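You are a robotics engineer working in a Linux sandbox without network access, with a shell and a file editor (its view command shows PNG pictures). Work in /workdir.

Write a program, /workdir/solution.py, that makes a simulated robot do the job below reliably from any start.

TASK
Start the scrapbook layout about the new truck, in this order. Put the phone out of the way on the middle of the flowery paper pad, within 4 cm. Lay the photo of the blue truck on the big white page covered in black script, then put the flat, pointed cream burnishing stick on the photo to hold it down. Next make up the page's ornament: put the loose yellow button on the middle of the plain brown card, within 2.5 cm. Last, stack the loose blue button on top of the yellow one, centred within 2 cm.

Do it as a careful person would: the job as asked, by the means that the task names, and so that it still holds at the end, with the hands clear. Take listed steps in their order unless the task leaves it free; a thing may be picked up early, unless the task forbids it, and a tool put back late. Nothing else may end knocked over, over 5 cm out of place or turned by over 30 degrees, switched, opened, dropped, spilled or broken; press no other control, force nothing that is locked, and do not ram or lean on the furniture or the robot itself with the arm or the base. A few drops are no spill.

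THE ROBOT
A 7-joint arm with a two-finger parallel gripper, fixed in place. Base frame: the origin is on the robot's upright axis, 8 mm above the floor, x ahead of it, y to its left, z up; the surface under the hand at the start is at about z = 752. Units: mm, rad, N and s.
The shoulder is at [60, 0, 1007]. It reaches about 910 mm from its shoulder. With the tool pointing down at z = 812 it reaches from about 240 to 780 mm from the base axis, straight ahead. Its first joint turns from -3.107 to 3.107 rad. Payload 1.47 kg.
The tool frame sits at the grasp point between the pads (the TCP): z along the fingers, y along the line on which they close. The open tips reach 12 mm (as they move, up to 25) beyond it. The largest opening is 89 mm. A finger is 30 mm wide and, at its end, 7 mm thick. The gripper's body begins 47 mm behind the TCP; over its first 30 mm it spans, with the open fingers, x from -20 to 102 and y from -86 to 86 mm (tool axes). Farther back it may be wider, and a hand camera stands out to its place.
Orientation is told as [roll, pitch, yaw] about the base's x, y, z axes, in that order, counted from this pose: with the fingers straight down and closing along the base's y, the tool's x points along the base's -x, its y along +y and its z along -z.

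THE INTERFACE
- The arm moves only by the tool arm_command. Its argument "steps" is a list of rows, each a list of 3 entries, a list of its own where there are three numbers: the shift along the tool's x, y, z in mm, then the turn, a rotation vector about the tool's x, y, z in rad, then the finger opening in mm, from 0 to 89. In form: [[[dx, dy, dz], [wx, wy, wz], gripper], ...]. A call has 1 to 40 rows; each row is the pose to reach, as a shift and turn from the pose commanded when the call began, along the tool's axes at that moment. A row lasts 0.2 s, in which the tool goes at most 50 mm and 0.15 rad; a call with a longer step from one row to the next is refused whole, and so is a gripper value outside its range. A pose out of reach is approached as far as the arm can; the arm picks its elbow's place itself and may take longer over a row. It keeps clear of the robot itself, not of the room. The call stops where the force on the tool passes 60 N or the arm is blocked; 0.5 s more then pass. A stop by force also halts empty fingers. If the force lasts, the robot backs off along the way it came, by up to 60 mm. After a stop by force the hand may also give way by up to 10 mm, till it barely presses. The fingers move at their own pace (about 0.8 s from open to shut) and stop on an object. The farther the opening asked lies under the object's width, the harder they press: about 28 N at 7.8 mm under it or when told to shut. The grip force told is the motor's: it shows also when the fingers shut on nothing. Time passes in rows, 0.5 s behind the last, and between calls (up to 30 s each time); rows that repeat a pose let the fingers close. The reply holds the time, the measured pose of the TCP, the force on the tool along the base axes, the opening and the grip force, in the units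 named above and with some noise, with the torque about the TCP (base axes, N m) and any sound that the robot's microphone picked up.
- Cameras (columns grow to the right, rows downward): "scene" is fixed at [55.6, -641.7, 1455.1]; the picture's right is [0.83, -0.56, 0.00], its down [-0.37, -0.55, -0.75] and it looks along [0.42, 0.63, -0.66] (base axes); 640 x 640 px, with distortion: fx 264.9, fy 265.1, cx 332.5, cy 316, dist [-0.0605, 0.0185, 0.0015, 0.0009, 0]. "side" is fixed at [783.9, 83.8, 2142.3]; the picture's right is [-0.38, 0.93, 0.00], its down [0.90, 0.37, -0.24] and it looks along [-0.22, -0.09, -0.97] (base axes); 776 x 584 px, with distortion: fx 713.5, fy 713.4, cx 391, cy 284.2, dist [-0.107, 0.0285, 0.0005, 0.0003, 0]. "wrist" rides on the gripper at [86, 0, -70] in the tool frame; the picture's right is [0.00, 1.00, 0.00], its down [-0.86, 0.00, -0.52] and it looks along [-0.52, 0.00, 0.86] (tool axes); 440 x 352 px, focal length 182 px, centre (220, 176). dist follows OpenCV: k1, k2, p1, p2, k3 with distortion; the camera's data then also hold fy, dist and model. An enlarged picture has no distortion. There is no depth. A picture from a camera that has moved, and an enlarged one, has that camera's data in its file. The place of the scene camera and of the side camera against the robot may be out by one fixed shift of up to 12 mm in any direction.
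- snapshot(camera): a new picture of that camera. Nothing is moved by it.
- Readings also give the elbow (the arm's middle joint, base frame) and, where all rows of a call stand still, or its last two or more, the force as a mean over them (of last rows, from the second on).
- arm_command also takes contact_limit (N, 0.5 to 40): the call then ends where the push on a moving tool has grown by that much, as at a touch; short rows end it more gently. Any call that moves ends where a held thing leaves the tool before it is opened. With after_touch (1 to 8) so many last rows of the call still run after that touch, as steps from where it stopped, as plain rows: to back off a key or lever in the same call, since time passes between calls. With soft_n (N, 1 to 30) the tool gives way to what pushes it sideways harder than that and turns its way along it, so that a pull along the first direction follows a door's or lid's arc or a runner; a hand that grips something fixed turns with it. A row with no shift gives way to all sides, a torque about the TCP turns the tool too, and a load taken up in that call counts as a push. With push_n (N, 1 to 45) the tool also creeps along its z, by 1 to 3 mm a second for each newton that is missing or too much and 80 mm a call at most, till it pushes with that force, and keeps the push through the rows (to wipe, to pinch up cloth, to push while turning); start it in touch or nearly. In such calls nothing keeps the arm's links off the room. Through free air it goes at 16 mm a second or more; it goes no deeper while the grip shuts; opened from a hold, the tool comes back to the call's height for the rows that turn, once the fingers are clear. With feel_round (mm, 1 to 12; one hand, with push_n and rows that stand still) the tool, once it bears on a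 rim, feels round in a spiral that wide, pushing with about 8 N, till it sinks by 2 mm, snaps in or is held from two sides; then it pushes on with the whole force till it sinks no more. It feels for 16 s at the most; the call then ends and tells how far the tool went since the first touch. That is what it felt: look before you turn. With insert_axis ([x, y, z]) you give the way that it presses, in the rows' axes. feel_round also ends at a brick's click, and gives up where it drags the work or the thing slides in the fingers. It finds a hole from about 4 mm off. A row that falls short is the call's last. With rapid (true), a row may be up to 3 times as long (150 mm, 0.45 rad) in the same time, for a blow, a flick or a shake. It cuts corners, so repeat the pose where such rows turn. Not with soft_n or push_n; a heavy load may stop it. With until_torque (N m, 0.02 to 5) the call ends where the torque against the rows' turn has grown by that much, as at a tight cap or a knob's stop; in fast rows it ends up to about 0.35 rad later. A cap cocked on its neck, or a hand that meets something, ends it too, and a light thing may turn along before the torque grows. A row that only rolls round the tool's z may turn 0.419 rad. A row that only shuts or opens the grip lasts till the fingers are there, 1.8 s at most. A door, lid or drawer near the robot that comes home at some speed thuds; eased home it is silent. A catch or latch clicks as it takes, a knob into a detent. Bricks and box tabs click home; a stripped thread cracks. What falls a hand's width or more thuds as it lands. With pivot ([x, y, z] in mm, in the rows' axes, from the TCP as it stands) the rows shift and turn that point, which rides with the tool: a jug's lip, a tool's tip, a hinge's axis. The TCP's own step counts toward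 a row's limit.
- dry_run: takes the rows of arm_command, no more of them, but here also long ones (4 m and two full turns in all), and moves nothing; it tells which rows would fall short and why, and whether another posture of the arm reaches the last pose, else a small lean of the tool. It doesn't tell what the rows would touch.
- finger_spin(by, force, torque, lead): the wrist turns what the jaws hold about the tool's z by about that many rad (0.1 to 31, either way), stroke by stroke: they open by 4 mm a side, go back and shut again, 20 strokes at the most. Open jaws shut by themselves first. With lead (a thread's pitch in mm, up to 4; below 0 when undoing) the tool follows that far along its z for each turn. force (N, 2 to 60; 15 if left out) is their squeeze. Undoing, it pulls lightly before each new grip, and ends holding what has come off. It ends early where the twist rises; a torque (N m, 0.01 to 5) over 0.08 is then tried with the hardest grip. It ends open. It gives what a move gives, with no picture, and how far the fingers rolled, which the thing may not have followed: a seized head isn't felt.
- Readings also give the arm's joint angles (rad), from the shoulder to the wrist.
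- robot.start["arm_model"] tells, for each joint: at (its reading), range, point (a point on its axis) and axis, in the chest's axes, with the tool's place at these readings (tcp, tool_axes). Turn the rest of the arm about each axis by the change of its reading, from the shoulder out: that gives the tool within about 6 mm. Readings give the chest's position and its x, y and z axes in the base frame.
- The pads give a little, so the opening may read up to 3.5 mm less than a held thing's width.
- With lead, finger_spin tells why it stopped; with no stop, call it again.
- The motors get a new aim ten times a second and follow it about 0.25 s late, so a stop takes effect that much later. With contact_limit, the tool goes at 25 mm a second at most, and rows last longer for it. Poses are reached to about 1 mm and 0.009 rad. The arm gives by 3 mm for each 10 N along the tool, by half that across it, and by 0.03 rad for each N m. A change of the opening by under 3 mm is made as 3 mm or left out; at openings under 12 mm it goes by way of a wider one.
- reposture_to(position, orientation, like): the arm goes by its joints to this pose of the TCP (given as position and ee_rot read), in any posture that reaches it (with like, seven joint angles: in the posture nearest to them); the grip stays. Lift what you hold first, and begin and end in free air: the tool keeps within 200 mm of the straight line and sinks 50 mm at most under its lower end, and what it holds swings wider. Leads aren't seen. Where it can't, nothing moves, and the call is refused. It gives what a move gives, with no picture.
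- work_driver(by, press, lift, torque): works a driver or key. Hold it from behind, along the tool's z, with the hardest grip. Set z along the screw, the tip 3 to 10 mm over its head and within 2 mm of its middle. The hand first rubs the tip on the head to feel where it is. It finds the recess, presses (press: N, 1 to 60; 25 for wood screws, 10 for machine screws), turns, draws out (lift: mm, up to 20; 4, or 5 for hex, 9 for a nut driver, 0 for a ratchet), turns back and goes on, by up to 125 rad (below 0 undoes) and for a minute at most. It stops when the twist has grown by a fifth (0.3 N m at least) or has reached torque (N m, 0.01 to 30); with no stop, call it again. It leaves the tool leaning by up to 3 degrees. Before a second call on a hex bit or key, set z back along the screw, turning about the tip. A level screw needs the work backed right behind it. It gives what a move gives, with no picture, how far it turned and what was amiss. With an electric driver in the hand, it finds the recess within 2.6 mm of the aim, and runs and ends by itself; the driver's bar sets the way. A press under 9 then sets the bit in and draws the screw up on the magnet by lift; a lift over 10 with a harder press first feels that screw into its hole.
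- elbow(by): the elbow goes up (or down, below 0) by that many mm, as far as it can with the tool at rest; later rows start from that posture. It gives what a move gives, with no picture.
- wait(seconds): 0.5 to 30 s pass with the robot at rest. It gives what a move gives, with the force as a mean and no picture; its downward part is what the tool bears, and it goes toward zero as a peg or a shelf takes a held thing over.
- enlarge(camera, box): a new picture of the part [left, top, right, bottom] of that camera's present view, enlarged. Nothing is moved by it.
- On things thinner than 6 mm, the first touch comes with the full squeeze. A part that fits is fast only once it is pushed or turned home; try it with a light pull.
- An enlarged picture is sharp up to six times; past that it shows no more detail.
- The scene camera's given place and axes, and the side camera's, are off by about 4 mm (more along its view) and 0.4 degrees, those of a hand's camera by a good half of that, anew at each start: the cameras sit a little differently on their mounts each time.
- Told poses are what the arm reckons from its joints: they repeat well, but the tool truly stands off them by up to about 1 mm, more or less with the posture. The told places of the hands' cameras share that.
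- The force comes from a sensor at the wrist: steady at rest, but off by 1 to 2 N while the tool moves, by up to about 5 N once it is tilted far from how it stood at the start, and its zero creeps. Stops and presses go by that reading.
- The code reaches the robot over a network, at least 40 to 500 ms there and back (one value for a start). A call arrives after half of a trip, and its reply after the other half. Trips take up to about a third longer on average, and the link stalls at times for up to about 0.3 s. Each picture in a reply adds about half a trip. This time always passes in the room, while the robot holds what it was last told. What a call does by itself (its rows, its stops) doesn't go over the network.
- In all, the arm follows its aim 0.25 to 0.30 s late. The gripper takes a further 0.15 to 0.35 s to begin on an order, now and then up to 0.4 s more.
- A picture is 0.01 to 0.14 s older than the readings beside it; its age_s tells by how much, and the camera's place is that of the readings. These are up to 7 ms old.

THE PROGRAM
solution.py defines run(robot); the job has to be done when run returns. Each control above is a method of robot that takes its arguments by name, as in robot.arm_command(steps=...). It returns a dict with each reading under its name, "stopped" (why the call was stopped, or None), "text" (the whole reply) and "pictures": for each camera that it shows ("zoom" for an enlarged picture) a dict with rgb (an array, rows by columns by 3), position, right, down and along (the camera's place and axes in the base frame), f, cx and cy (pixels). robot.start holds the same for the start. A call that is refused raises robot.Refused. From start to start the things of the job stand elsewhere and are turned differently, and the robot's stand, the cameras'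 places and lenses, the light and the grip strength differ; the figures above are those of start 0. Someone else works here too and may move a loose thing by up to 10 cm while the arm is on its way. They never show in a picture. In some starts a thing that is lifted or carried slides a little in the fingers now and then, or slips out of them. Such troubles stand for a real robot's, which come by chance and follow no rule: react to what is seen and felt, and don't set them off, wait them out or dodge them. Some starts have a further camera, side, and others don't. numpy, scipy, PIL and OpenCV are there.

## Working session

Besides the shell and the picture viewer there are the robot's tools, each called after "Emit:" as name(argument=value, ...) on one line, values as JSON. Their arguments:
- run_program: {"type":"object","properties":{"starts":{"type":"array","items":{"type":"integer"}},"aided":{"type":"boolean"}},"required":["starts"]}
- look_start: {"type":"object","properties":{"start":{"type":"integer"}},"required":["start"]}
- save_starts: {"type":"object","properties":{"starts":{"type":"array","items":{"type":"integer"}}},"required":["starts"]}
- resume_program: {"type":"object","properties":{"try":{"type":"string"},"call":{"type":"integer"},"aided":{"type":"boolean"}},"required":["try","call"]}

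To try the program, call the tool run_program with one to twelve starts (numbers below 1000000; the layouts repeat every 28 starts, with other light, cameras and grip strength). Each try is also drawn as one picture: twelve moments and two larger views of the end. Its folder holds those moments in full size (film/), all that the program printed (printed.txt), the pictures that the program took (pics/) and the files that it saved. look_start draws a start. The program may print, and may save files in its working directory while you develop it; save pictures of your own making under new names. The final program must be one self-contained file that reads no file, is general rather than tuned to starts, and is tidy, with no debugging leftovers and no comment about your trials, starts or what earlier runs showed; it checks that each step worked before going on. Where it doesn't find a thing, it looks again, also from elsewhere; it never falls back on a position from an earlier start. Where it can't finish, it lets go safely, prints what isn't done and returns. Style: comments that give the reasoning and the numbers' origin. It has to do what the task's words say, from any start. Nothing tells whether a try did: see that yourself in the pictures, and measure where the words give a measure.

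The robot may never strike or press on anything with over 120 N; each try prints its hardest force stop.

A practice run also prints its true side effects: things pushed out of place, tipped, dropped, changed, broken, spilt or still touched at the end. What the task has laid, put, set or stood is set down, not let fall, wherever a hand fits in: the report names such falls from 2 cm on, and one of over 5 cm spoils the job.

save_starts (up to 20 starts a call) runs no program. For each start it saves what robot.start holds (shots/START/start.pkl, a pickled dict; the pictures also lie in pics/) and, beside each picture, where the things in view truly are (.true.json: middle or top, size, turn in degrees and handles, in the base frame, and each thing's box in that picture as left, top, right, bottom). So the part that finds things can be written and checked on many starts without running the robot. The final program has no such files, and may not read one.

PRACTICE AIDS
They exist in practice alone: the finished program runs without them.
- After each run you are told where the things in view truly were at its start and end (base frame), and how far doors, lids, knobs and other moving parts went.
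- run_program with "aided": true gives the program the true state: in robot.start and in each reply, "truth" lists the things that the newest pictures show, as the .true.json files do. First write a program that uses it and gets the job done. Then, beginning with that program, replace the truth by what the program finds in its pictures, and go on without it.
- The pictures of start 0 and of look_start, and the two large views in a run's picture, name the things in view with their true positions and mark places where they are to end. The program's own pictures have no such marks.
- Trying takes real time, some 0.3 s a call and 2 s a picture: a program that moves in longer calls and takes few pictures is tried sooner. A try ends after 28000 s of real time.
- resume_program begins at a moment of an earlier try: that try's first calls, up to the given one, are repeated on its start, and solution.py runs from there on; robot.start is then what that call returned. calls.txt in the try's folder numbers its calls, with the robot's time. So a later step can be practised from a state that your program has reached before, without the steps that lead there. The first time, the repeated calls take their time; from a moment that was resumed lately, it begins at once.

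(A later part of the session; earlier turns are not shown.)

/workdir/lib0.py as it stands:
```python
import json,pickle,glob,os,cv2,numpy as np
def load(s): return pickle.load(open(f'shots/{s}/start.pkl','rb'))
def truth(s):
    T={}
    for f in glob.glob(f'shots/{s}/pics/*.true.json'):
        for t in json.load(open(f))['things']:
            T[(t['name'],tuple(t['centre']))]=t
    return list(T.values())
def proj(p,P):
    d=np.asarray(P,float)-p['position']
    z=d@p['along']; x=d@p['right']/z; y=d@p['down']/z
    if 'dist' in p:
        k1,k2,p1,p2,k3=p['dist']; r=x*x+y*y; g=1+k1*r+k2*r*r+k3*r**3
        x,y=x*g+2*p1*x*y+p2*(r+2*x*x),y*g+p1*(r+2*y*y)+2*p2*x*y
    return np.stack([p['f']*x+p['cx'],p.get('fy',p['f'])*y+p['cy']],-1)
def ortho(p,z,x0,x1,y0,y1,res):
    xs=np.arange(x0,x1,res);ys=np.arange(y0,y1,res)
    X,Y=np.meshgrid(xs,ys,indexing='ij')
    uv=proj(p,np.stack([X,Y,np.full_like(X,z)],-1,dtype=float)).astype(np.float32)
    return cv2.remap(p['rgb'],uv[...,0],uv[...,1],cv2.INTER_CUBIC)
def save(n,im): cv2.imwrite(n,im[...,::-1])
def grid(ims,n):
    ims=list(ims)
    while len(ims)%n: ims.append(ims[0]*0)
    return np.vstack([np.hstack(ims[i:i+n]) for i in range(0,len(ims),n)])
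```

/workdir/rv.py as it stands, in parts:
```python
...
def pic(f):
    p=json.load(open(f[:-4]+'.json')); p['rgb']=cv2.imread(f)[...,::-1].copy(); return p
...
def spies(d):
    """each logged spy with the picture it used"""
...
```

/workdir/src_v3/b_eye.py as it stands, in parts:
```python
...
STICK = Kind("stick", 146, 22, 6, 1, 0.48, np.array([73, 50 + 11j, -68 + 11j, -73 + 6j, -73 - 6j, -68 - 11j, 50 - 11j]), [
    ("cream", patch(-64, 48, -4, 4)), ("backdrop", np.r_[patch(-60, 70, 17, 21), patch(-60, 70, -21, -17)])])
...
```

Emit:
run_program(starts=[16,17,18,20,21], aided=true)

```text
start 16: the program ran to its end; ended at 323 s after 145 calls; force stops 0; side effects: none; picture: runs/032_start16/film.png
truly, at the start (base frame, mm): phone middle [492.0, 178.0, 760.0], turned 4.0 degrees; paper pad middle [435.0, 717.0, 757.0], turned -143.0 degrees; truck photo middle [371.0, 365.0, 765.0], its own corners [[283.0, 339.0, 764.0], [360.0, 274.0, 764.0], [459.0, 390.0, 764.0], [381.0, 456.0, 764.0]], 100% lying open; script scrapbook page middle [577.0, 236.0, 754.0], its own corners [[363.0, 212.0, 754.0], [602.0, 22.0, 754.0], [791.0, 260.0, 754.0], [553.0, 450.0, 754.0]], 100% lying open; paper burnisher middle [223.0, 324.0, 757.0], turned 35.0 degrees; button middle [584.0, 501.0, 755.0], turned 70.0 degrees; kraft card middle [144.0, 418.0, 754.0], its own corners [[84.0, 400.0, 754.0], [146.0, 355.0, 754.0], [205.0, 437.0, 754.0], [143.0, 482.0, 754.0]], 100% lying open; button middle [463.0, 547.0, 755.0], turned 41.0 degrees
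truly, at the end (base frame, mm): phone middle [429.0, 708.0, 766.0], turned -28.0 degrees; paper pad middle [435.0, 717.0, 757.0], turned -143.0 degrees; truck photo middle [581.0, 237.0, 754.0], its own corners [[492.0, 212.0, 754.0], [570.0, 146.0, 754.0], [669.0, 262.0, 754.0], [591.0, 328.0, 754.0]], 100% lying open; script scrapbook page middle [577.0, 236.0, 754.0], its own corners [[363.0, 212.0, 754.0], [601.0, 22.0, 754.0], [791.0, 260.0, 754.0], [553.0, 450.0, 754.0]], 100% lying open; paper burnisher middle [578.0, 236.0, 758.0], turned 27.0 degrees; button middle [144.0, 417.0, 756.0], turned 105.0 degrees; kraft card middle [144.0, 418.0, 754.0], its own corners [[83.0, 399.0, 754.0], [145.0, 354.0, 754.0], [205.0, 437.0, 754.0], [143.0, 481.0, 754.0]], 100% lying open; button middle [143.0, 417.0, 759.0], turned 53.0 degrees; road trip stamp middle [-24.0, 490.0, 767.0], turned -32.0 degrees; pink dotted paper middle [271.0, 526.0, 755.0], its own corners [[165.0, 503.0, 755.0], [293.0, 421.0, 755.0], [376.0, 549.0, 755.0], [248.0, 631.0, 755.0]], 100% lying open; green sprig paper middle [268.0, 536.0, 754.0], its own corners [[161.0, 522.0, 754.0], [282.0, 429.0, 754.0], [375.0, 549.0, 754.0], [255.0, 643.0, 754.0]], 100% lying open; eraser middle [371.0, 365.0, 759.0], turned 51.0 degrees; yellow check paper middle [266.0, 545.0, 754.0], its own corners [[158.0, 541.0, 754.0], [270.0, 438.0, 754.0], [374.0, 549.0, 754.0], [262.0, 653.0, 754.0]], 100% lying open; embossing crank middle [140.0, 666.0, 877.0], turned to 0.0 degrees (shut 0.0, open 1440.0); love it stamp middle [-72.0, 529.0, 767.0], turned -38.0 degrees; embossing folder's lid middle [-9.0, 650.0, 792.0], turned to -0.0 degrees (shut 0.0, open 110.0)
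truly, parts that move: embossing crank turns from 0 (shut) to 1440 (open) degrees: 0 at the start, 0 to 0 on the way, 0 at the end; phone side key slides from 0 (shut) to 1 (open) mm: -0 at the start, -0 to -0 on the way, -0 at the end; volume up key slides from 0 (shut) to 1 (open) mm: -0 at the start, -0 to -0 on the way, -0 at the end; paper pad's cover turns from 0 (shut) to 180 (open) degrees: -0 at the start, -0 to -0 on the way, -0 at the end; punch lever turns from 0 (shut) to 12 (open) degrees: -0 at the start, -0 to -0 on the way, -0 at the end; embossing folder's lid turns from 0 (shut) to 110 (open) degrees: -0 at the start, -0 to -0 on the way, -0 at the end; embossing folder slides from 0 (shut) to 200 (open) mm: 0 at the start, 0 to 0 on the way, 0 at the end

start 17: the program ran to its end; ended at 578 s after 205 calls; force stops 0; side effects: none; picture: runs/032_start17/film.png
truly, at the start (base frame, mm): phone middle [636.0, -290.0, 776.0], turned -94.0 degrees; paper pad middle [786.0, 168.0, 773.0], turned -90.0 degrees; truck photo middle [529.0, -6.0, 781.0], its own corners [[455.0, 47.0, 781.0], [452.0, -55.0, 781.0], [604.0, -59.0, 781.0], [607.0, 43.0, 781.0]], 100% lying open; script scrapbook page middle [558.0, -248.0, 770.0], its own corners [[405.0, -96.0, 770.0], [406.0, -400.0, 770.0], [710.0, -400.0, 770.0], [710.0, -95.0, 770.0]], 100% lying open; paper burnisher middle [452.0, 69.0, 773.0], turned 2.0 degrees; button middle [699.0, -37.0, 772.0], turned -90.0 degrees; kraft card middle [430.0, 204.0, 770.0], its own corners [[378.0, 240.0, 770.0], [381.0, 164.0, 770.0], [483.0, 169.0, 770.0], [479.0, 245.0, 770.0]], 100% lying open; button middle [689.0, 33.0, 772.0], turned -90.0 degrees; pink dotted paper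 middle [593.0, 173.0, 771.0], its own corners [[510.0, 241.0, 771.0], [525.0, 89.0, 771.0], [677.0, 105.0, 771.0], [661.0, 256.0, 771.0]], 100% lying open; green sprig paper middle [599.0, 181.0, 770.0], its own corners [[522.0, 256.0, 770.0], [524.0, 104.0, 770.0], [676.0, 106.0, 770.0], [674.0, 258.0, 770.0]], 100% lying open; yellow check paper middle [605.0, 189.0, 770.0], its own corners [[535.0, 270.0, 770.0], [524.0, 118.0, 770.0], [675.0, 107.0, 770.0], [687.0, 259.0, 770.0]], 100% lying open; embossing crank middle [621.0, 363.0, 893.0], turned to 0.0 degrees (shut 0.0, open 1440.0)
truly, at the end (base frame, mm): phone middle [784.0, 168.0, 782.0], turned -77.0 degrees; paper pad middle [786.0, 168.0, 773.0], turned -90.0 degrees; truck photo middle [556.0, -248.0, 770.0], its own corners [[482.0, -193.0, 770.0], [477.0, -294.0, 770.0], [629.0, -303.0, 770.0], [635.0, -201.0, 770.0]], 100% lying open; script scrapbook page middle [558.0, -247.0, 770.0], its own corners [[406.0, -94.0, 770.0], [405.0, -399.0, 770.0], [710.0, -400.0, 770.0], [710.0, -95.0, 770.0]], 100% lying open; paper burnisher middle [547.0, -149.0, 773.0], turned -19.0 degrees; button middle [699.0, -37.0, 772.0], turned -90.0 degrees; kraft card middle [430.0, 204.0, 770.0], its own corners [[378.0, 240.0, 770.0], [381.0, 164.0, 770.0], [483.0, 169.0, 770.0], [479.0, 245.0, 770.0]], 100% lying open; button middle [689.0, 33.0, 772.0], turned -90.0 degrees; embossing folder's lid middle [515.0, 469.0, 808.0], turned to -0.0 degrees (shut 0.0, open 110.0); embossing folder middle [518.0, 469.0, 803.0], slid to 0.0 (shut 0.0, open 200.0); today stamp middle [381.0, 505.0, 783.0], turned -95.0 degrees; embossing crank middle [621.0, 363.0, 893.0], turned to 0.0 degrees (shut 0.0, open 1440.0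); love it stamp middle [381.0, 443.0, 783.0], turned -89.0 degrees; road trip stamp middle [381.0, 381.0, 783.0], turned -83.0 degrees; embossing machine middle [621.0, 469.0, 827.0], turned -90.0 degrees; blank gift tag middle [706.0, 318.0, 770.0], its own corners [[734.0, 341.0, 770.0], [666.0, 341.0, 770.0], [666.0, 296.0, 770.0], [734.0, 296.0, 770.0]], 100% lying open
truly, parts that move: embossing crank turns from 0 (shut) to 1440 (open) degrees: 0 at the start, 0 to 0 on the way, 0 at the end; paper pad's cover turns from 0 (shut) to 180 (open) degrees: -0 at the start, -0 to -0 on the way, -0 at the end; embossing folder's lid turns from 0 (shut) to 110 (open) degrees: -0 at the start, -0 to -0 on the way, -0 at the end; embossing folder slides from 0 (shut) to 200 (open) mm: 0 at the start, 0 to 0 on the way, 0 at the end; phone side key slides from 0 (shut) to 1 (open) mm: -0 at the start, -0 to -0 on the way, -0 at the end; volume down key slides from 0 (shut) to 1 (open) mm: -0 at the start, -0 to -0 on the way, -0 at the end; volume up key slides from 0 (shut) to 1 (open) mm: -0 at the start, -0 to -0 on the way, -0 at the end; punch lever turns from 0 (shut) to 12 (open) degrees: -0 at the start, -0 to -0 on the way, -0 at the end
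Stopped, as the stick wasn't found. Not done: put the stick on the photo; put the yellow button on the card; stack the blue button on the yellow one.

start 18: the program ran to its end; ended at 379 s after 137 calls; force stops 0; side effects: none; picture: runs/032_start18/film.png
truly, at the start (base frame, mm): phone middle [611.0, -274.0, 773.0], turned 141.0 degrees; paper pad middle [792.0, 240.0, 770.0], turned 90.0 degrees; truck photo middle [447.0, 49.0, 778.0], its own corners [[372.0, 101.0, 778.0], [370.0, 0.0, 778.0], [522.0, -4.0, 778.0], [524.0, 98.0, 778.0]], 100% lying open; script scrapbook page middle [476.0, -193.0, 767.0], its own corners [[323.0, -41.0, 767.0], [325.0, -346.0, 767.0], [630.0, -344.0, 767.0], [628.0, -39.0, 767.0]], 100% lying open; paper burnisher middle [281.0, 38.0, 770.0], turned -97.0 degrees; button middle [421.0, -17.0, 769.0], turned 101.0 degrees; kraft card middle [347.0, 259.0, 767.0], its own corners [[294.0, 294.0, 767.0], [298.0, 218.0, 767.0], [400.0, 224.0, 767.0], [396.0, 300.0, 767.0]], 100% lying open; button middle [652.0, 126.0, 769.0], turned -136.0 degrees; coffee mug middle [563.0, -494.0, 813.0], turned -94.0 degrees; cream paper strip middle [446.0, -556.0, 779.0], its own corners [[370.0, -545.0, 779.0], [370.0, -561.0, 779.0], [522.0, -567.0, 779.0], [523.0, -551.0, 779.0]], 100% lying open; yellow honeycomb tag middle [391.0, -560.0, 780.0], its own corners [[388.0, -543.0, 780.0], [381.0, -576.0, 781.0], [398.0, -578.0, 781.0], [397.0, -544.0, 780.0]], 100% lying open; floral die cut middle [364.0, -569.0, 781.0], its own corners [[357.0, -547.0, 781.0], [351.0, -588.0, 780.0], [370.0, -591.0, 781.0], [376.0, -549.0, 781.0]], 100% lying open; narrow paper strip middle [353.0, -566.0, 779.0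], its own corners [[305.0, -553.0, 778.0], [303.0, -561.0, 778.0], [402.0, -579.0, 780.0], [403.0, -571.0, 780.0]], 100% lying open; orange paper strip middle [386.0, -588.0, 781.0], its own corners [[339.0, -579.0, 782.0], [339.0, -590.0, 781.0], [433.0, -596.0, 781.0], [434.0, -585.0, 781.0]], 100% lying open; gear lever photo middle [447.0, -606.0, 783.0], its own corners [[372.0, -555.0, 786.0], [371.0, -656.0, 782.0], [523.0, -658.0, 782.0], [524.0, -556.0, 786.0]], 100% lying open; sage flowered scrap middle [317.0, -578.0, 778.0], its own corners [[301.0, -561.0, 777.0], [298.0, -593.0, 777.0], [334.0, -596.0, 779.0], [337.0, -564.0, 779.0]], 100% lying open
truly, at the end (base frame, mm): phone middle [793.0, 239.0, 779.0], turned 108.0 degrees; paper pad middle [792.0, 240.0, 770.0], turned 90.0 degrees; truck photo middle [484.0, -194.0, 767.0], its own corners [[408.0, -143.0, 767.0], [408.0, -245.0, 767.0], [560.0, -245.0, 767.0], [561.0, -143.0, 767.0]], 100% lying open; script scrapbook page middle [477.0, -194.0, 767.0], its own corners [[323.0, -43.0, 767.0], [327.0, -348.0, 767.0], [631.0, -344.0, 767.0], [628.0, -40.0, 767.0]], 100% lying open; paper burnisher middle [436.0, -174.0, 771.0], turned 157.0 degrees; button middle [421.0, -17.0, 769.0], turned 101.0 degrees; kraft card middle [347.0, 259.0, 767.0], its own corners [[294.0, 294.0, 767.0], [298.0, 218.0, 767.0], [400.0, 224.0, 767.0], [396.0, 300.0, 767.0]], 100% lying open; button middle [652.0, 126.0, 769.0], turned -136.0 degrees; eraser middle [447.0, 49.0, 773.0], turned 0.0 degrees
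truly, parts that move: embossing crank turns from 0 (shut) to 1440 (open) degrees: 0 at the start, 0 to 0 on the way, 0 at the end; embossing folder's lid turns from 0 (shut) to 110 (open) degrees: -0 at the start, -0 to -0 on the way, -0 at the end; embossing folder slides from 0 (shut) to 200 (open) mm: 0 at the start, 0 to 0 on the way, 0 at the end; phone side key slides from 0 (shut) to 1 (open) mm: -0 at the start, -0 to -0 on the way, -0 at the end; paper pad's cover turns from 0 (shut) to 180 (open) degrees: -0 at the start, -0 to -0 on the way, -0 at the end; punch lever turns from 0 (shut) to 12 (open) degrees: -0 at the start, -0 to -0 on the way, -0 at the end
Stopped, as eight attempts failed. Not done: put the stick on the photo; put the yellow button on the card; stack the blue button on the yellow one.

start 20: the program ran to its end; ended at 298 s after 141 calls; force stops 0; side effects: none; picture: runs/032_start20/film.png
truly, at the start (base frame, mm): phone middle [544.0, -227.0, 759.0], turned -97.0 degrees; paper pad middle [717.0, 222.0, 756.0], turned -93.0 degrees; truck photo middle [452.0, 62.0, 765.0], its own corners [[380.0, 118.0, 764.0], [372.0, 17.0, 764.0], [524.0, 5.0, 764.0], [532.0, 106.0, 764.0]], 100% lying open; script scrapbook page middle [468.0, -181.0, 753.0], its own corners [[323.0, -21.0, 753.0], [308.0, -325.0, 753.0], [612.0, -341.0, 753.0], [628.0, -37.0, 753.0]], 100% lying open; paper burnisher middle [378.0, 141.0, 756.0], turned -1.0 degrees; button middle [620.0, 22.0, 755.0], turned -93.0 degrees; kraft card middle [364.0, 277.0, 753.0], its own corners [[314.0, 316.0, 753.0], [313.0, 239.0, 753.0], [415.0, 239.0, 753.0], [415.0, 315.0, 753.0]], 100% lying open; button middle [614.0, 93.0, 755.0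], turned -93.0 degrees; pink dotted paper middle [525.0, 237.0, 754.0], its own corners [[445.0, 309.0, 754.0], [453.0, 157.0, 754.0], [605.0, 164.0, 754.0], [598.0, 317.0, 754.0]], 100% lying open; green sprig paper middle [532.0, 245.0, 754.0], its own corners [[458.0, 324.0, 754.0], [452.0, 171.0, 754.0], [605.0, 165.0, 754.0], [611.0, 318.0, 754.0]], 100% lying open; yellow check paper middle [538.0, 252.0, 753.0], its own corners [[472.0, 337.0, 753.0], [453.0, 186.0, 753.0], [604.0, 167.0, 753.0], [623.0, 318.0, 753.0]], 100% lying open; embossing crank middle [563.0, 425.0, 876.0], turned to 0.0 degrees (shut 0.0, open 1440.0); paper pad's cover middle [716.0, 222.0, 759.0], turned to -0.0 degrees (shut 0.0, open 180.0); teal dotted pad sheet middle [716.0, 222.0, 757.0], its own corners [[645.0, 302.0, 757.0], [636.0, 150.0, 757.0], [787.0, 142.0, 758.0], [796.0, 294.0, 758.0]], 100% lying open; black ink pad lid middle [756.0, 44.0, 764.0], turned -93.0 degrees; black ink pad middle [756.0, 44.0, 759.0], turned -93.0 degrees
truly, at the end (base frame, mm): phone middle [714.0, 222.0, 765.0], turned -71.0 degrees; paper pad middle [717.0, 222.0, 756.0], turned -93.0 degrees; truck photo middle [467.0, -179.0, 754.0], its own corners [[395.0, -123.0, 754.0], [387.0, -224.0, 754.0], [539.0, -236.0, 754.0], [547.0, -135.0, 754.0]], 100% lying open; script scrapbook page middle [467.0, -181.0, 753.0], its own corners [[323.0, -21.0, 753.0], [307.0, -325.0, 753.0], [612.0, -341.0, 753.0], [627.0, -37.0, 753.0]], 100% lying open; paper burnisher middle [465.0, -172.0, 757.0], turned -27.0 degrees; button middle [363.0, 278.0, 755.0], turned -51.0 degrees; kraft card middle [364.0, 278.0, 753.0], its own corners [[313.0, 316.0, 753.0], [313.0, 240.0, 753.0], [415.0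, 240.0, 753.0], [415.0, 316.0, 753.0]], 100% lying open; button middle [361.0, 277.0, 759.0], turned -66.0 degrees; eraser middle [452.0, 66.0, 759.0], turned -3.0 degrees; road trip stamp middle [324.0, 456.0, 766.0], turned -86.0 degrees; pink dotted paper middle [525.0, 237.0, 754.0], its own corners [[445.0, 309.0, 754.0], [453.0, 157.0, 754.0], [605.0, 164.0, 754.0], [598.0, 317.0, 754.0]], 100% lying open; green sprig paper middle [532.0, 245.0, 754.0], its own corners [[458.0, 324.0, 754.0], [452.0, 171.0, 754.0], [605.0, 165.0, 754.0], [611.0, 318.0, 754.0]], 100% lying open; yellow check paper middle [538.0, 252.0, 753.0], its own corners [[472.0, 337.0, 753.0], [453.0, 186.0, 753.0], [604.0, 167.0, 753.0], [623.0, 318.0, 753.0]], 100% lying open; embossing crank middle [563.0, 425.0, 876.0], turned to 0.0 degrees (shut 0.0, open 1440.0); love it stamp middle [328.0, 518.0, 766.0], turned -92.0 degrees; embossing folder's lid middle [463.0, 537.0, 791.0], turned to -0.0 degrees (shut 0.0, open 110.0)
truly, parts that move: embossing crank turns from 0 (shut) to 1440 (open) degrees: 0 at the start, 0 to 0 on the way, 0 at the end; paper pad's cover turns from 0 (shut) to 180 (open) degrees: -0 at the start, -0 to -0 on the way, -0 at the end; embossing folder's lid turns from 0 (shut) to 110 (open) degrees: -0 at the start, -0 to -0 on the way, -0 at the end; embossing folder slides from 0 (shut) to 200 (open) mm: 0 at the start, 0 to 0 on the way, 0 at the end; phone side key slides from 0 (shut) to 1 (open) mm: -0 at the start, -0 to -0 on the way, -0 at the end; volume down key slides from 0 (shut) to 1 (open) mm: -0 at the start, -0 to -0 on the way, -0 at the end; volume up key slides from 0 (shut) to 1 (open) mm: -0 at the start, -0 to -0 on the way, -0 at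 the end; punch lever turns from 0 (shut) to 12 (open) degrees: -0 at the start, -0 to -0 on the way, -0 at the end

start 21: the program ran to its end; ended at 311 s after 146 calls; force stops 0; side effects: none; picture: runs/032_start21/film.png
truly, at the start (base frame, mm): phone middle [479.0, -369.0, 770.0], turned 56.0 degrees; paper pad middle [789.0, 92.0, 767.0], turned -1.0 degrees; truck photo middle [434.0, -5.0, 775.0], its own corners [[365.0, 55.0, 775.0], [351.0, -45.0, 775.0], [502.0, -66.0, 775.0], [516.0, 35.0, 775.0]], 100% lying open; script scrapbook page middle [436.0, -249.0, 764.0], its own corners [[301.0, -81.0, 764.0], [268.0, -384.0, 764.0], [572.0, -416.0, 764.0], [604.0, -113.0, 764.0]], 100% lying open; paper burnisher middle [318.0, 156.0, 767.0], turned -179.0 degrees; button middle [654.0, -184.0, 766.0], turned 150.0 degrees; kraft card middle [358.0, 215.0, 764.0], its own corners [[309.0, 256.0, 764.0], [305.0, 179.0, 764.0], [406.0, 173.0, 764.0], [411.0, 250.0, 764.0]], 100% lying open; button middle [665.0, -10.0, 766.0], turned 58.0 degrees; journaling pen middle [671.0, -384.0, 768.0], turned -93.0 degrees; coffee mug middle [488.0, -558.0, 810.0], turned -100.0 degrees; stamp cleaning pad lid middle [716.0, -228.0, 775.0], turned -96.0 degrees; stamp cleaning pad middle [716.0, -228.0, 770.0], turned -96.0 degrees; pencil middle [699.0, -397.0, 767.0], turned -97.0 degrees; stylus middle [729.0, -391.0, 768.0], turned -95.0 degrees; teal ink pad lid middle [726.0, -134.0, 775.0], turned -96.0 degrees; teal ink pad middle [726.0, -134.0, 770.0], turned -96.0 degrees
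truly, at the end (base frame, mm): phone middle [787.0, 92.0, 776.0], turned 97.0 degrees; paper pad middle [789.0, 92.0, 767.0], turned -1.0 degrees; truck photo middle [440.0, -249.0, 765.0], its own corners [[371.0, -189.0, 765.0], [358.0, -289.0, 765.0], [509.0, -309.0, 765.0], [522.0, -209.0, 765.0]], 100% lying open; script scrapbook page middle [436.0, -250.0, 764.0], its own corners [[301.0, -82.0, 764.0], [268.0, -385.0, 764.0], [572.0, -417.0, 764.0], [604.0, -114.0, 764.0]], 100% lying open; paper burnisher middle [439.0, -247.0, 768.0], turned 150.0 degrees; button middle [353.0, 209.0, 766.0], turned -159.0 degrees; kraft card middle [356.0, 210.0, 764.0], its own corners [[304.0, 248.0, 764.0], [305.0, 171.0, 764.0], [407.0, 172.0, 764.0], [406.0, 248.0, 764.0]], 100% lying open; button middle [350.0, 209.0, 770.0], turned 94.0 degrees; road trip stamp middle [328.0, 395.0, 777.0], turned -89.0 degrees; eraser middle [434.0, -5.0, 770.0], turned -6.0 degrees; pink dotted paper middle [516.0, 166.0, 765.0], its own corners [[441.0, 242.0, 765.0], [440.0, 90.0, 765.0], [592.0, 89.0, 765.0], [593.0, 241.0, 765.0]], 100% lying open; green sprig paper middle [523.0, 173.0, 765.0], its own corners [[454.0, 256.0, 765.0], [440.0, 104.0, 764.0], [592.0, 90.0, 765.0], [606.0, 242.0, 765.0]], 100% lying open; yellow check paper middle [530.0, 180.0, 764.0], its own corners [[469.0, 269.0, 764.0], [441.0, 119.0, 764.0], [591.0, 91.0, 764.0], [619.0, 241.0, 764.0]], 100% lying open; embossing crank middle [564.0, 352.0, 887.0], turned to 0.0 degrees (shut 0.0, open 1440.0); love it stamp middle [335.0, 457.0, 777.0], turned -95.0 degrees; embossing folder's lid middle [470.0, 468.0, 802.0], turned to -0.0 degrees (shut 0.0, open 110.0)
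truly, parts that move: embossing crank turns from 0 (shut) to 1440 (open) degrees: 0 at the start, 0 to 0 on the way, 0 at the end; punch lever turns from 0 (shut) to 12 (open) degrees: -0 at the start, -0 to -0 on the way, -0 at the end; paper pad's cover turns from 0 (shut) to 180 (open) degrees: -0 at the start, -0 to -0 on the way, -0 at the end; embossing folder's lid turns from 0 (shut) to 110 (open) degrees: -0 at the start, -0 to -0 on the way, -0 at the end; embossing folder slides from 0 (shut) to 200 (open) mm: 0 at the start, 0 to 0 on the way, 0 at the end; phone side key slides from 0 (shut) to 1 (open) mm: -0 at the start, -0 to -0 on the way, -0 at the end; volume up key slides from 0 (shut) to 1 (open) mm: -0 at the start, -0 to -0 on the way, -0 at the end; volume down key slides from 0 (shut) to 1 (open) mm: -0 at the start, -0 to -0 on the way, -0 at the end
```

```bash
cd /workdir && python lg.py 032; grep -n -A200 lay_photo runs/032_start17/log.txt | cut -c1-190 | head -70
```

```text
start16 sv 1 carr 4 lay 1 DONE #145 cpu 45 | pad:60,42,42 phone:83,84h,80,80 page:99,91,91 photo:91,88h,82,82,62,83 stick:90,89h,64,64 card:96,93,97,97 yello:96,95h,28g,83g,96,94,2,1 blue:97,95h,41g,92g,97,97
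start17 sv 5 carr 2 lay 1 NOT DONE #205 cpu 224 | pad:57,44 phone:82,74h,80 page:99,93 photo:93,86h,83 stick:70,70h,25,28,31,56!,50!,56!,26,27,27,38,23,16,18,26,27,41,22,16,14,28,27,27,26,28,0,21,19,39,21,18,18,17,18
     #82 MOVE P(554,-248,821.4 h-6.73 l0.00,-0.00) stopped in row 21: the held thing left the tool err 55.5 [-0.363, 0.384, -0.01,
     #97 topple_stick -> None 
start18 sv 1 carr 9 lay 1 NOT DONE #137 cpu 93 | pad:59,41 phone:82,75h,79 page:99,92 photo:92,83h,82,83,83,83,83,83,83,83,83 stick:61,60h,57!,59,0h,55,0h,56,0h,55,0h,54,0h,56,0h,55,0h,56
     #96 take <stick 437.9,-174.1 a337 z772.6 s0.59> G(P(416,-165,791.8 h5.88 l0.00,0.00) c2.58) -> None 
     #102 take <stick 437.4,-174.0 a337 z772.6 s0.55> G(P(415,-164,791.8 h5.87 l0.00,0.00) c2.58) -> None 
     #108 take <stick 438.1,-174.4 a336 z772.6 s0.57> G(P(416,-165,791.8 h5.87 l0.00,0.00) c2.60) -> None 
     #114 take <stick 437.6,-174.1 a336 z772.6 s0.55> G(P(416,-164,791.8 h5.87 l0.00,0.00) c2.58) -> None 
     #120 take <stick 437.4,-174.0 a337 z772.6 s0.54> G(P(415,-164,791.8 h5.88 l0.00,0.00) c2.57) -> None 
     #126 take <stick 438.1,-174.2 a336 z772.6 s0.57> G(P(416,-165,791.8 h5.87 l0.00,0.00) c2.58) -> None 
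     #132 take <stick 437.8,-173.8 a336 z772.6 s0.55> G(P(416,-164,791.8 h5.87 l0.00,0.00) c2.58) -> None 
start20 sv 1 carr 4 lay 1 DONE #141 cpu 42 | pad:59,26,41 phone:78,72h,80,79 page:99,90,90 photo:84,64h,59,60,44,59 stick:91,80h,62,62 card:96,89,97,97 yello:95,94h,23g,77g,95,93,1,1 blue:97,94h,22g,78g,97,97
     #82 MOVE P(465,-178,805.5 h-6.77 l0.00,-0.00) stopped in row 25: the held thing left the tool err 2.0 [-0.239, 0.188, -0.173,
start21 sv 1 carr 4 lay 1 DONE #146 cpu 41 | pad:60,47,47 phone:80,77h,78,79 page:99,92,94 photo:92,91h,76,77,56,76 stick:80,70h,63,63 card:96,82,97,97 yello:97,96h,28g,64g,97,96,0,0 blue:97,96h,24g,92g,97,97
46:#68 lay_photo <photo 528.3,-6.2 a-1 z780.3 s0.93> <page 555.2,-249.5 a0 z769.3 s1.00> -> None 
47-#71    truth eraser [529.0, -6.0, 776.0] 0.0 0
48-#71 spy photo 555,-249 110 [0 11] -> <photo 554.4,-247.6 a357 z769.3 s0.83> 
49-#71 spy page 555,-249 110 [0.0]  -> <page 553.4,-248.4 a-1 z769.3 s0.93> 
50-#71 leads stick -> [<stick 452.2,70.0 a182 z775.3 s0.85> <stick 522.2,538.3 a360 z775.3 s0.35> <stick 818.5,-363.0 a273 z775.3 s0.32>] 
51-#73 spy stick 452,70 110 [0] -> <stick 454.1,68.5 a181 z775.3 s0.70> 
52-#73 choose_grip <stick 454.1,68.5 a181 z775.3 s0.70> <photo 554.4,-247.6 a357 z769.3 s0.83> [0] -> [G(P(454,68,794.5 h6.30 l0.00,0.00) c0.00) -6.8 [554.4 -247.6 769.3]] 
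53-#76 spy stick 454,68 15 [0.0] -> <stick 454.7,69.0 a182 z775.3 s0.70> 
54-#78 touch P(455,69,793.6 h6.31 l0.00,0.00) -> None at P(455,69,793.9 h0.02 l0.00,0.00) low 769.6 w 38.0
55-#80 jaws 18.5 -> 22.0 
56-#80 take <stick 454.1,68.5 a181 z775.3 s0.70> G(P(454,68,794.5 h6.30 l0.00,0.00) c0.00) -> <stick 454.9,69.0 a182 z775.6 s0.70> 
57-#81    truth paper burnisher [452.0, 69.0, 800.0] 1.0 0
58-#82    truth paper burnisher [547.0, -149.0, 773.0] -19.0 0
59-#82 MOVE P(554,-248,821.4 h-6.73 l0.00,-0.00) stopped in row 21: the held thing left the tool; the commanded pose is now the measured one err 55.5 [-0.363, 0.384, -0.01, 1.981, 0.009, 0.7
60-#83 jaws 34.8 -> 34.8 
61-#84 let_go -> None 
62-#84 carry <stick 454.1,68.5 a181 z775.3 s0.70> <photo 554.4,-247.6 a357 z769.3 s0.83> [0] -> None 
63-#87 spy stick 554,-192 110 [0] -> <stick 547.2,-149.1 a162 z775.3 s0.25> 
64-#89 spy stick 547,-149 110 [0] -> <stick 550.3,-150.3 a162 z775.3 s0.29> 
65-#91 spy stick 550,-150 110 [0] -> <stick 549.3,-149.7 a162 z775.3 s0.31> 
66-#93 spy stick on its edge 554,-192 110 [0] -> <stick on its edge 562.5,-279.5 a177 z791.3 s0.56> 
67-#95 spy stick on its edge 562,-279 110 [0] -> <stick on its edge 558.0,-169.2 a160 z791.3 s0.50> 
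68-#97 spy stick on its edge 558,-169 110 [0] -> <stick on its edge 562.3,-277.5 a177 z791.3 s0.57> 
69-#97 topple_stick -> None 
70-#99 spy stick 554,-192 110 [0] -> <stick 547.2,-149.0 a162 z775.3 s0.26> 
71-#101 spy stick 547,-149 110 [0] -> <stick 549.6,-150.3 a162 z775.3 s0.27> 
72-#103 spy stick 550,-150 110 [0] -> <stick 548.5,-149.6 a162 z775.3 s0.27> 
73-#116 survey -> None 
74-#116 leads stick -> [<stick 515.2,413.4 a354 z775.3 s0.36> <stick 528.2,549.6 a180 z775.3 s0.30> <stick 842.3,-363.9 a262 z775.3 s0.29>] 
75-#118 spy stick 515,413 110 [0] -> <stick 509.9,402.8 a356 z775.3 s0.38> 
76-#120 spy stick 510,403 110 [0] -> <stick 511.1,395.1 a359 z775.3 s0.23> 
77-#122 spy stick 528,550 110 [0] -> <stick 515.2,511.6 a360 z775.3 s0.16> 
78-#124 spy stick 528,550 110 [0] -> <stick 599.4,479.4 a87 z775.3 s0.18> 
79-#125 MOVE P(737,-315,980.5 h-0.44 l0.36,-0.17) None err 2.7 [-0.332, 0.723, -0.166, 1.119, 0.138, 0.913, -0.061] 88.8
80-#126 spy stick 842,-364 110 [0] -> <stick 821.1,-376.6 a273 z775.3 s0.26> 
81-#128 spy stick 842,-364 110 [0] -> <stick 841.2,-366.8 a267 z775.3 s0.27> 
82-#141 survey -> None 
83-#141 leads stick -> [<stick 512.8,414.2 a-2 z775.3 s0.34> <stick 526.2,550.3 a180 z775.3 s0.32> <stick 843.2,-361.9 a263 z775.3 s0.28>] 
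84-#143 spy stick 513,414 110 [0] -> <stick 510.9,403.0 a356 z775.3 s0.41> 
85-#145 spy stick 511,403 110 [0] -> <stick 511.0,395.7 a359 z775.3 s0.22> 
86-#147 spy stick 526,550 110 [0] -> <stick 518.2,509.6 a537 z775.3 s0.16> 
87-#149 spy stick 526,550 110 [0] -> <stick 599.5,480.0 a87 z775.3 s0.14> 
88-#150 MOVE P(738,-313,980.5 h-0.43 l0.36,-0.17) None err 2.9 [-0.525, 0.703, 0.143, 1.145, -0.115, 0.897, 0.056] 88.8
89-#151 spy stick 843,-362 110 [0] -> <stick 821.1,-375.1 a273 z775.3 s0.28> 
90-#153 spy stick 843,-362 110 [0] -> <stick 841.7,-371.1 a267 z775.3 s0.27> 
91-#166 survey -> None 
92-#166 leads stick -> [<stick 818.0,-358.1 a273 z775.3 s0.34> <stick 522.1,538.1 a360 z775.3 s0.32> <stick 346.8,488.7 a271 z775.3 s0.32>] 
93-#168 spy stick 818,-358 110 [0] -> <stick 820.0,-361.0 a272 z775.3 s0.27> 
94-#170 spy stick 818,-358 110 [0] -> <stick 840.8,-369.7 a267 z775.3 s0.26> 
95-#172 spy stick 522,538 110 [0] -> <stick 557.0,551.1 a360 z775.3 s0.28> 
96-#174 spy stick 522,538 110 [0] -> <stick 522.1,538.1 a0 z0.0 s0.00> 
97-#176 spy stick 347,489 110 [0] -> <stick 441.1,474.4 a85 z775.3 s0.21> 
98-#178 spy stick 347,489 110 [0] -> <stick 339.7,490.8 a266 z775.3 s0.19> 
99-#191 survey -> None 
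100-#191 leads stick -> [<stick 512.7,414.1 a-2 z775.3 s0.41> <stick 526.8,549.8 a179 z775.3 s0.36> <stick 428.2,491.0 a270 z775.3 s0.32>] 
101-#193 spy stick 513,414 110 [0] -> <stick 510.2,403.0 a356 z775.3 s0.39> 
102-#195 spy stick 510,403 110 [0] -> <stick 510.5,395.4 a359 z775.3 s0.21> 
103-#197 spy stick 527,550 110 [0] -> <stick 637.7,529.8 a177 z775.3 s0.18> 
104-#199 spy stick 527,550 110 [0] -> <stick 516.8,554.8 a0 z775.3 s0.18> 
105-#201 spy stick 428,491 110 [0] -> <stick 480.5,552.0 a362 z775.3 s0.17> 
106-#203 spy stick 428,491 110 [0] -> <stick 516.1,550.9 a358 z775.3 s0.18> 
107-#204 jaws 89.0 -> 88.8 
108-#205 let_go -> None 
109-#205 cpu 224
```

```bash
cd /workdir && grep -A200 lay_photo runs/032_start18/log.txt | cut -c1-190 | head -50; cat zs.py rv.py
```

```text
#69 lay_photo <photo 446.9,49.0 a-1 z777.6 s0.92> <page 482.6,-193.8 a0 z766.6 s1.00> -> None 
#72    truth eraser [447.0, 49.0, 773.0] 0.0 0
#72 spy photo 483,-194 110 [0 11] -> <photo 484.4,-194.6 a-0 z766.6 s0.82> 
#72 spy page 483,-194 110 [0.0]  -> <page 480.0,-195.4 a89 z766.6 s0.92> 
#72 leads stick -> [<stick 283.5,40.9 a82 z772.6 s0.82> <stick 420.9,458.3 a0 z772.6 s0.38> <stick 739.7,-306.0 a272 z772.6 s0.36>] 
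#74 spy stick 284,41 110 [0] -> <stick 281.3,36.6 a83 z772.6 s0.61> 
#74 choose_grip <stick 281.3,36.6 a83 z772.6 s0.61> <photo 484.4,-194.6 a-0 z766.6 s0.82> [0] -> [G(P(281,37,791.8 h1.44 l0.00,0.00) c0.31) -1.8 [484.4 -194.6 766.6]] 
#77 spy stick 281,37 15 [0.0] -> <stick 281.2,37.2 a83 z772.6 s0.60> 
#78    truth paper burnisher [273.0, -14.0, 770.0] -97.0 0
#79 touch P(281,37,790.9 h1.45 l0.00,0.00) -> None at P(282,37,791.5 h1.44 l0.01,0.00) low 767.1 w 38.4
#81 jaws 18.5 -> 22.0 
#81 take <stick 281.3,36.6 a83 z772.6 s0.61> G(P(281,37,791.8 h1.44 l0.00,0.00) c0.31) -> <stick 281.3,37.5 a83 z773.1 s0.60> 
#82    truth paper burnisher [274.0, -14.0, 797.0] -99.0 0
#83    truth paper burnisher [438.0, -174.0, 794.0] 157.0 2
#84    truth paper burnisher [436.0, -174.0, 775.0] 157.0 2
#85    truth paper burnisher [436.0, -174.0, 771.0] 157.0 1
#85 touch P(484,-195,792.0 h-0.40 l0.00,-0.01) -> None at P(484,-194,793.8 h-0.40 l0.00,-0.00) low 768.5 w 22.0
#87 jaws 38 -> 38.0 
#88 carry <stick 281.3,36.6 a83 z772.6 s0.61> <photo 484.4,-194.6 a-0 z766.6 s0.82> [0] -> None 
#91 spy stick 484,-194 110 [0] -> <stick 438.0,-174.0 a337 z772.6 s0.58> 
#93 spy stick 438,-174 110 [0] -> <stick 437.9,-174.1 a337 z772.6 s0.59> 
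#93 spy photo 484,-195 110 [0.0]  -> <photo 484.6,-193.6 a0 z766.6 s0.83> 
#93 choose_grip <stick 437.9,-174.1 a337 z772.6 s0.59> <photo 484.6,-193.6 a0 z766.6 s0.83> [0] -> [G(P(416,-165,791.8 h5.88 l0.00,0.00) c2.58) -6.3 [484.6 -193.6 766.6]] 
#96 spy stick 438,-174 15 [0.0] -> <stick 437.9,-174.1 a0 z0.0 s0.00> 
#96 take <stick 437.9,-174.1 a337 z772.6 s0.59> G(P(416,-165,791.8 h5.88 l0.00,0.00) c2.58) -> None 
#96 carry <stick 437.9,-174.1 a337 z772.6 s0.59> <photo 484.6,-193.6 a0 z766.6 s0.83> [0] -> None 
#99 spy stick 438,-174 110 [0] -> <stick 437.4,-174.0 a337 z772.6 s0.55> 
#99 spy photo 485,-194 110 [0.0]  -> <photo 484.8,-193.7 a0 z766.6 s0.83> 
#99 choose_grip <stick 437.4,-174.0 a337 z772.6 s0.55> <photo 484.8,-193.7 a0 z766.6 s0.83> [0] -> [G(P(415,-164,791.8 h5.87 l0.00,0.00) c2.58) -6.3 [484.8 -193.7 766.6]] 
#102 spy stick 437,-174 15 [0.0] -> <stick 437.4,-174.0 a0 z0.0 s0.00> 
#102 take <stick 437.4,-174.0 a337 z772.6 s0.55> G(P(415,-164,791.8 h5.87 l0.00,0.00) c2.58) -> None 
#102 carry <stick 437.4,-174.0 a337 z772.6 s0.55> <photo 484.8,-193.7 a0 z766.6 s0.83> [0] -> None 
#105 spy stick 437,-174 110 [0] -> <stick 438.1,-174.4 a336 z772.6 s0.57> 
#105 spy photo 485,-194 110 [0.0]  -> <photo 485.0,-193.7 a0 z766.6 s0.83> 
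#105 choose_grip <stick 438.1,-174.4 a336 z772.6 s0.57> <photo 485.0,-193.7 a0 z766.6 s0.83> [0] -> [G(P(416,-165,791.8 h5.87 l0.00,0.00) c2.60) -6.3 [485.0 -193.7 766.6]] 
#108 spy stick 438,-174 15 [0.0] -> <stick 438.1,-174.4 a0 z0.0 s0.00> 
#108 take <stick 438.1,-174.4 a336 z772.6 s0.57> G(P(416,-165,791.8 h5.87 l0.00,0.00) c2.60) -> None 
#108 carry <stick 438.1,-174.4 a336 z772.6 s0.57> <photo 485.0,-193.7 a0 z766.6 s0.83> [0] -> None 
#111 spy stick 438,-174 110 [0] -> <stick 437.6,-174.1 a336 z772.6 s0.55> 
#111 spy photo 485,-194 110 [0.0]  -> <photo 485.1,-193.7 a0 z766.6 s0.83> 
#111 choose_grip <stick 437.6,-174.1 a336 z772.6 s0.55> <photo 485.1,-193.7 a0 z766.6 s0.83> [0] -> [G(P(416,-164,791.8 h5.87 l0.00,0.00) c2.58) -6.3 [485.1 -193.7 766.6]] 
#114 spy stick 438,-174 15 [0.0] -> <stick 437.6,-174.1 a0 z0.0 s0.00> 
#114 take <stick 437.6,-174.1 a336 z772.6 s0.55> G(P(416,-164,791.8 h5.87 l0.00,0.00) c2.58) -> None 
#114 carry <stick 437.6,-174.1 a336 z772.6 s0.55> <photo 485.1,-193.7 a0 z766.6 s0.83> [0] -> None 
#117 spy stick 438,-174 110 [0] -> <stick 437.4,-174.0 a337 z772.6 s0.54> 
#117 spy photo 485,-194 110 [0.0]  -> <photo 485.3,-193.8 a0 z766.6 s0.83> 
#117 choose_grip <stick 437.4,-174.0 a337 z772.6 s0.54> <photo 485.3,-193.8 a0 z766.6 s0.83> [0] -> [G(P(415,-164,791.8 h5.88 l0.00,0.00) c2.57) -6.3 [485.3 -193.8 766.6]] 
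#120 spy stick 437,-174 15 [0.0] -> <stick 437.4,-174.0 a0 z0.0 s0.00> 
#120 take <stick 437.4,-174.0 a337 z772.6 s0.54> G(P(415,-164,791.8 h5.88 l0.00,0.00) c2.57) -> None 
#120 carry <stick 437.4,-174.0 a337 z772.6 s0.54> <photo 485.3,-193.8 a0 z766.6 s0.83> [0] -> None 
from lib0 import *
import sys
r=sorted(glob.glob('runs/*'))[-1] if len(sys.argv)<2 or sys.argv[1]=='-' else glob.glob('runs/'+sys.argv[1]+'*')[0]
pat=sys.argv[2] if len(sys.argv)>2 else 'zoom'
n=int(sys.argv[3]) if len(sys.argv)>3 else 3
w=int(sys.argv[4]) if len(sys.argv)>4 else 550
f=sorted(glob.glob(r+f'/pics/*{pat}*.png'))
if len(sys.argv)>5: f=f[slice(*[int(x) if x else None for x in sys.argv[5].split(':')])]
ims=[]
for x in f:
    im=cv2.resize(cv2.imread(x),(w,int(w*.8)),interpolation=cv2.INTER_AREA)[...,::-1].copy()
    cv2.putText(im,os.path.basename(x)[:3],(3,15),0,.5,(255,255,0),1);ims.append(im)
save('v/a.png',grid(ims,n));print(r,len(f))
# load a run's pictures as Views
import json,glob,os,re,sys
exec(''.join(open(f'src/{n}.py').read() for n in ('a_arm','b_eye','c_look','d_job')))
from lib0 import save,grid
def pic(f):
    p=json.load(open(f[:-4]+'.json')); p['rgb']=cv2.imread(f)[...,::-1].copy(); return p
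def cam(p): return np.array(p['position']),np.array([p[k] for k in ('right','down','along')]).T
CT=np.array([[0,1,0],[-.857,0,-.515],[-.515,0,.857]]).T
def rview(f,mount=np.zeros(6),opening=89):
    p=pic(f); o,A=cam(p); ax=A@CT.T
    return View(p,mount,Pose.from_axes(o-ax@[86,0,-70],ax),opening)
def info(d):
    L=open(d+'/log.txt').read(); m=re.search(r'calibrate -> None \[(.*?)\] \[(.*?)\] desk ([\d.]+)',L)
    return np.r_[np.array(m[1].split(),float),np.array(m[2].split(),float)/1e3],float(m[3])
def gray(a,lo=0,hi=1): return np.repeat((np.clip((a-lo)/(hi-lo),0,1)*255).astype(np.uint8)[...,None],3,2)
NAMES={'page':'script scrapbook page','phone':'phone','paper pad':'paper pad','photo':'truck photo','stick':'paper burnisher','card':'kraft card'}
def first_truth(d):
    T={}
    for m in re.finditer(r'^#(\d+) +truth (.*?) \[(.*?)\]',open(d+'/log.txt').read(),re.M):
        T.setdefault(m[2],[]).append(complex(*eval(m[3])[:2]))
    return T
def surveys():
    import dl
    for s in dl.SS:
        d=dl.data(s); V=[]
        for e in d['D'][:6]:
            p=e['pic']; o,A=cam(p); ax=A@CT.T; V.append(View(p,np.zeros(6),Pose.from_axes(o-ax@[86,0,-70],ax),89))
        T={}
        for t in d['T']: T.setdefault(t['name'],[]).append(complex(*t['centre'][:2]))
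        yield f'd{s}',V,dl.get(d,'script scrapbook page')[0]['centre'][2],T
    for d in sorted(glob.glob('runs/*')):
        F=sorted(glob.glob(d+'/pics/*_wrist.png'))[1:7]
        if len(F)<6 or not os.path.exists(d+'/log.txt') or 'calibrate' not in open(d+'/log.txt').read(): continue
        m,z=info(d); yield d[5:],[rview(f,m) for f in F],z,first_truth(d)
class FakeArm:
    def polar(s,p): return np.hypot(p[0]-60,p[1]),0
def eye_of(V,z):
    e=Eye.__new__(Eye); e.survey_views=V; e.desk=z; e.arm=FakeArm(); return e
def spies(d):
    """each logged spy with the picture it used"""
    calls=[l.split() for l in open(d+'/calls.txt') if l[0].isdigit()]
    N=[int(c[0]) for c in calls if c[3] in('snapshot','enlarge')]
    F=sorted(f for f in glob.glob(d+'/pics/*.png') if '/000_' not in f)
    if len(F)!=len(N): return
    F=dict(zip(N,F)); K={k.name:k for k in (PAGE,PAD,PHONE,PHOTO,STICK,CARD,YELLOW,BLUE,STICK_ON_EDGE)}
    for m in re.finditer(r'^#(\d+) spy (.*?) (-?\d+),(-?\d+) (\d+) \[(.*?)\]( *)-> <.* (-?[\d.]+),(-?[\d.]+) a.* s(\d\.\d+)>',open(d+'/log.txt').read(),re.M):
        n=max(k for k in F if k<=int(m[1]))
        yield dict(n=n,f=F[n],kind=K[m[2]],place=complex(int(m[3]),int(m[4])),reach=int(m[5]),rests=tuple(map(float,m[6].split())),under=len(m[7])>1,got=complex(float(m[8]),float(m[9])),score=float(m[10]))
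```

```bash
cd /workdir && cat > t22.py <<'E'
from rv import *
ims=[]
for d,ns in (('runs/032_start17',(73,87,89)),('runs/032_start18',(74,77,96))):
    for s in spies(d):
        if s['n'] in ns and s['kind'] is STICK:
            ims.append(cv2.resize(pic(s['f'])['rgb'],(600,480),interpolation=cv2.INTER_AREA)); print(s['f'],pic(s['f'])['rgb'].shape)
save('v/a.png',grid(ims,3))
E
python t22.py
```

```text
runs/032_start17/pics/093_zoom.png (352, 440, 3)
runs/032_start17/pics/110_zoom.png (352, 440, 3)
runs/032_start17/pics/113_zoom.png (352, 440, 3)
runs/032_start18/pics/097_zoom.png (352, 440, 3)
runs/032_start18/pics/101_zoom.png (352, 440, 3)
runs/032_start18/pics/124_zoom.png (352, 440, 3)
```

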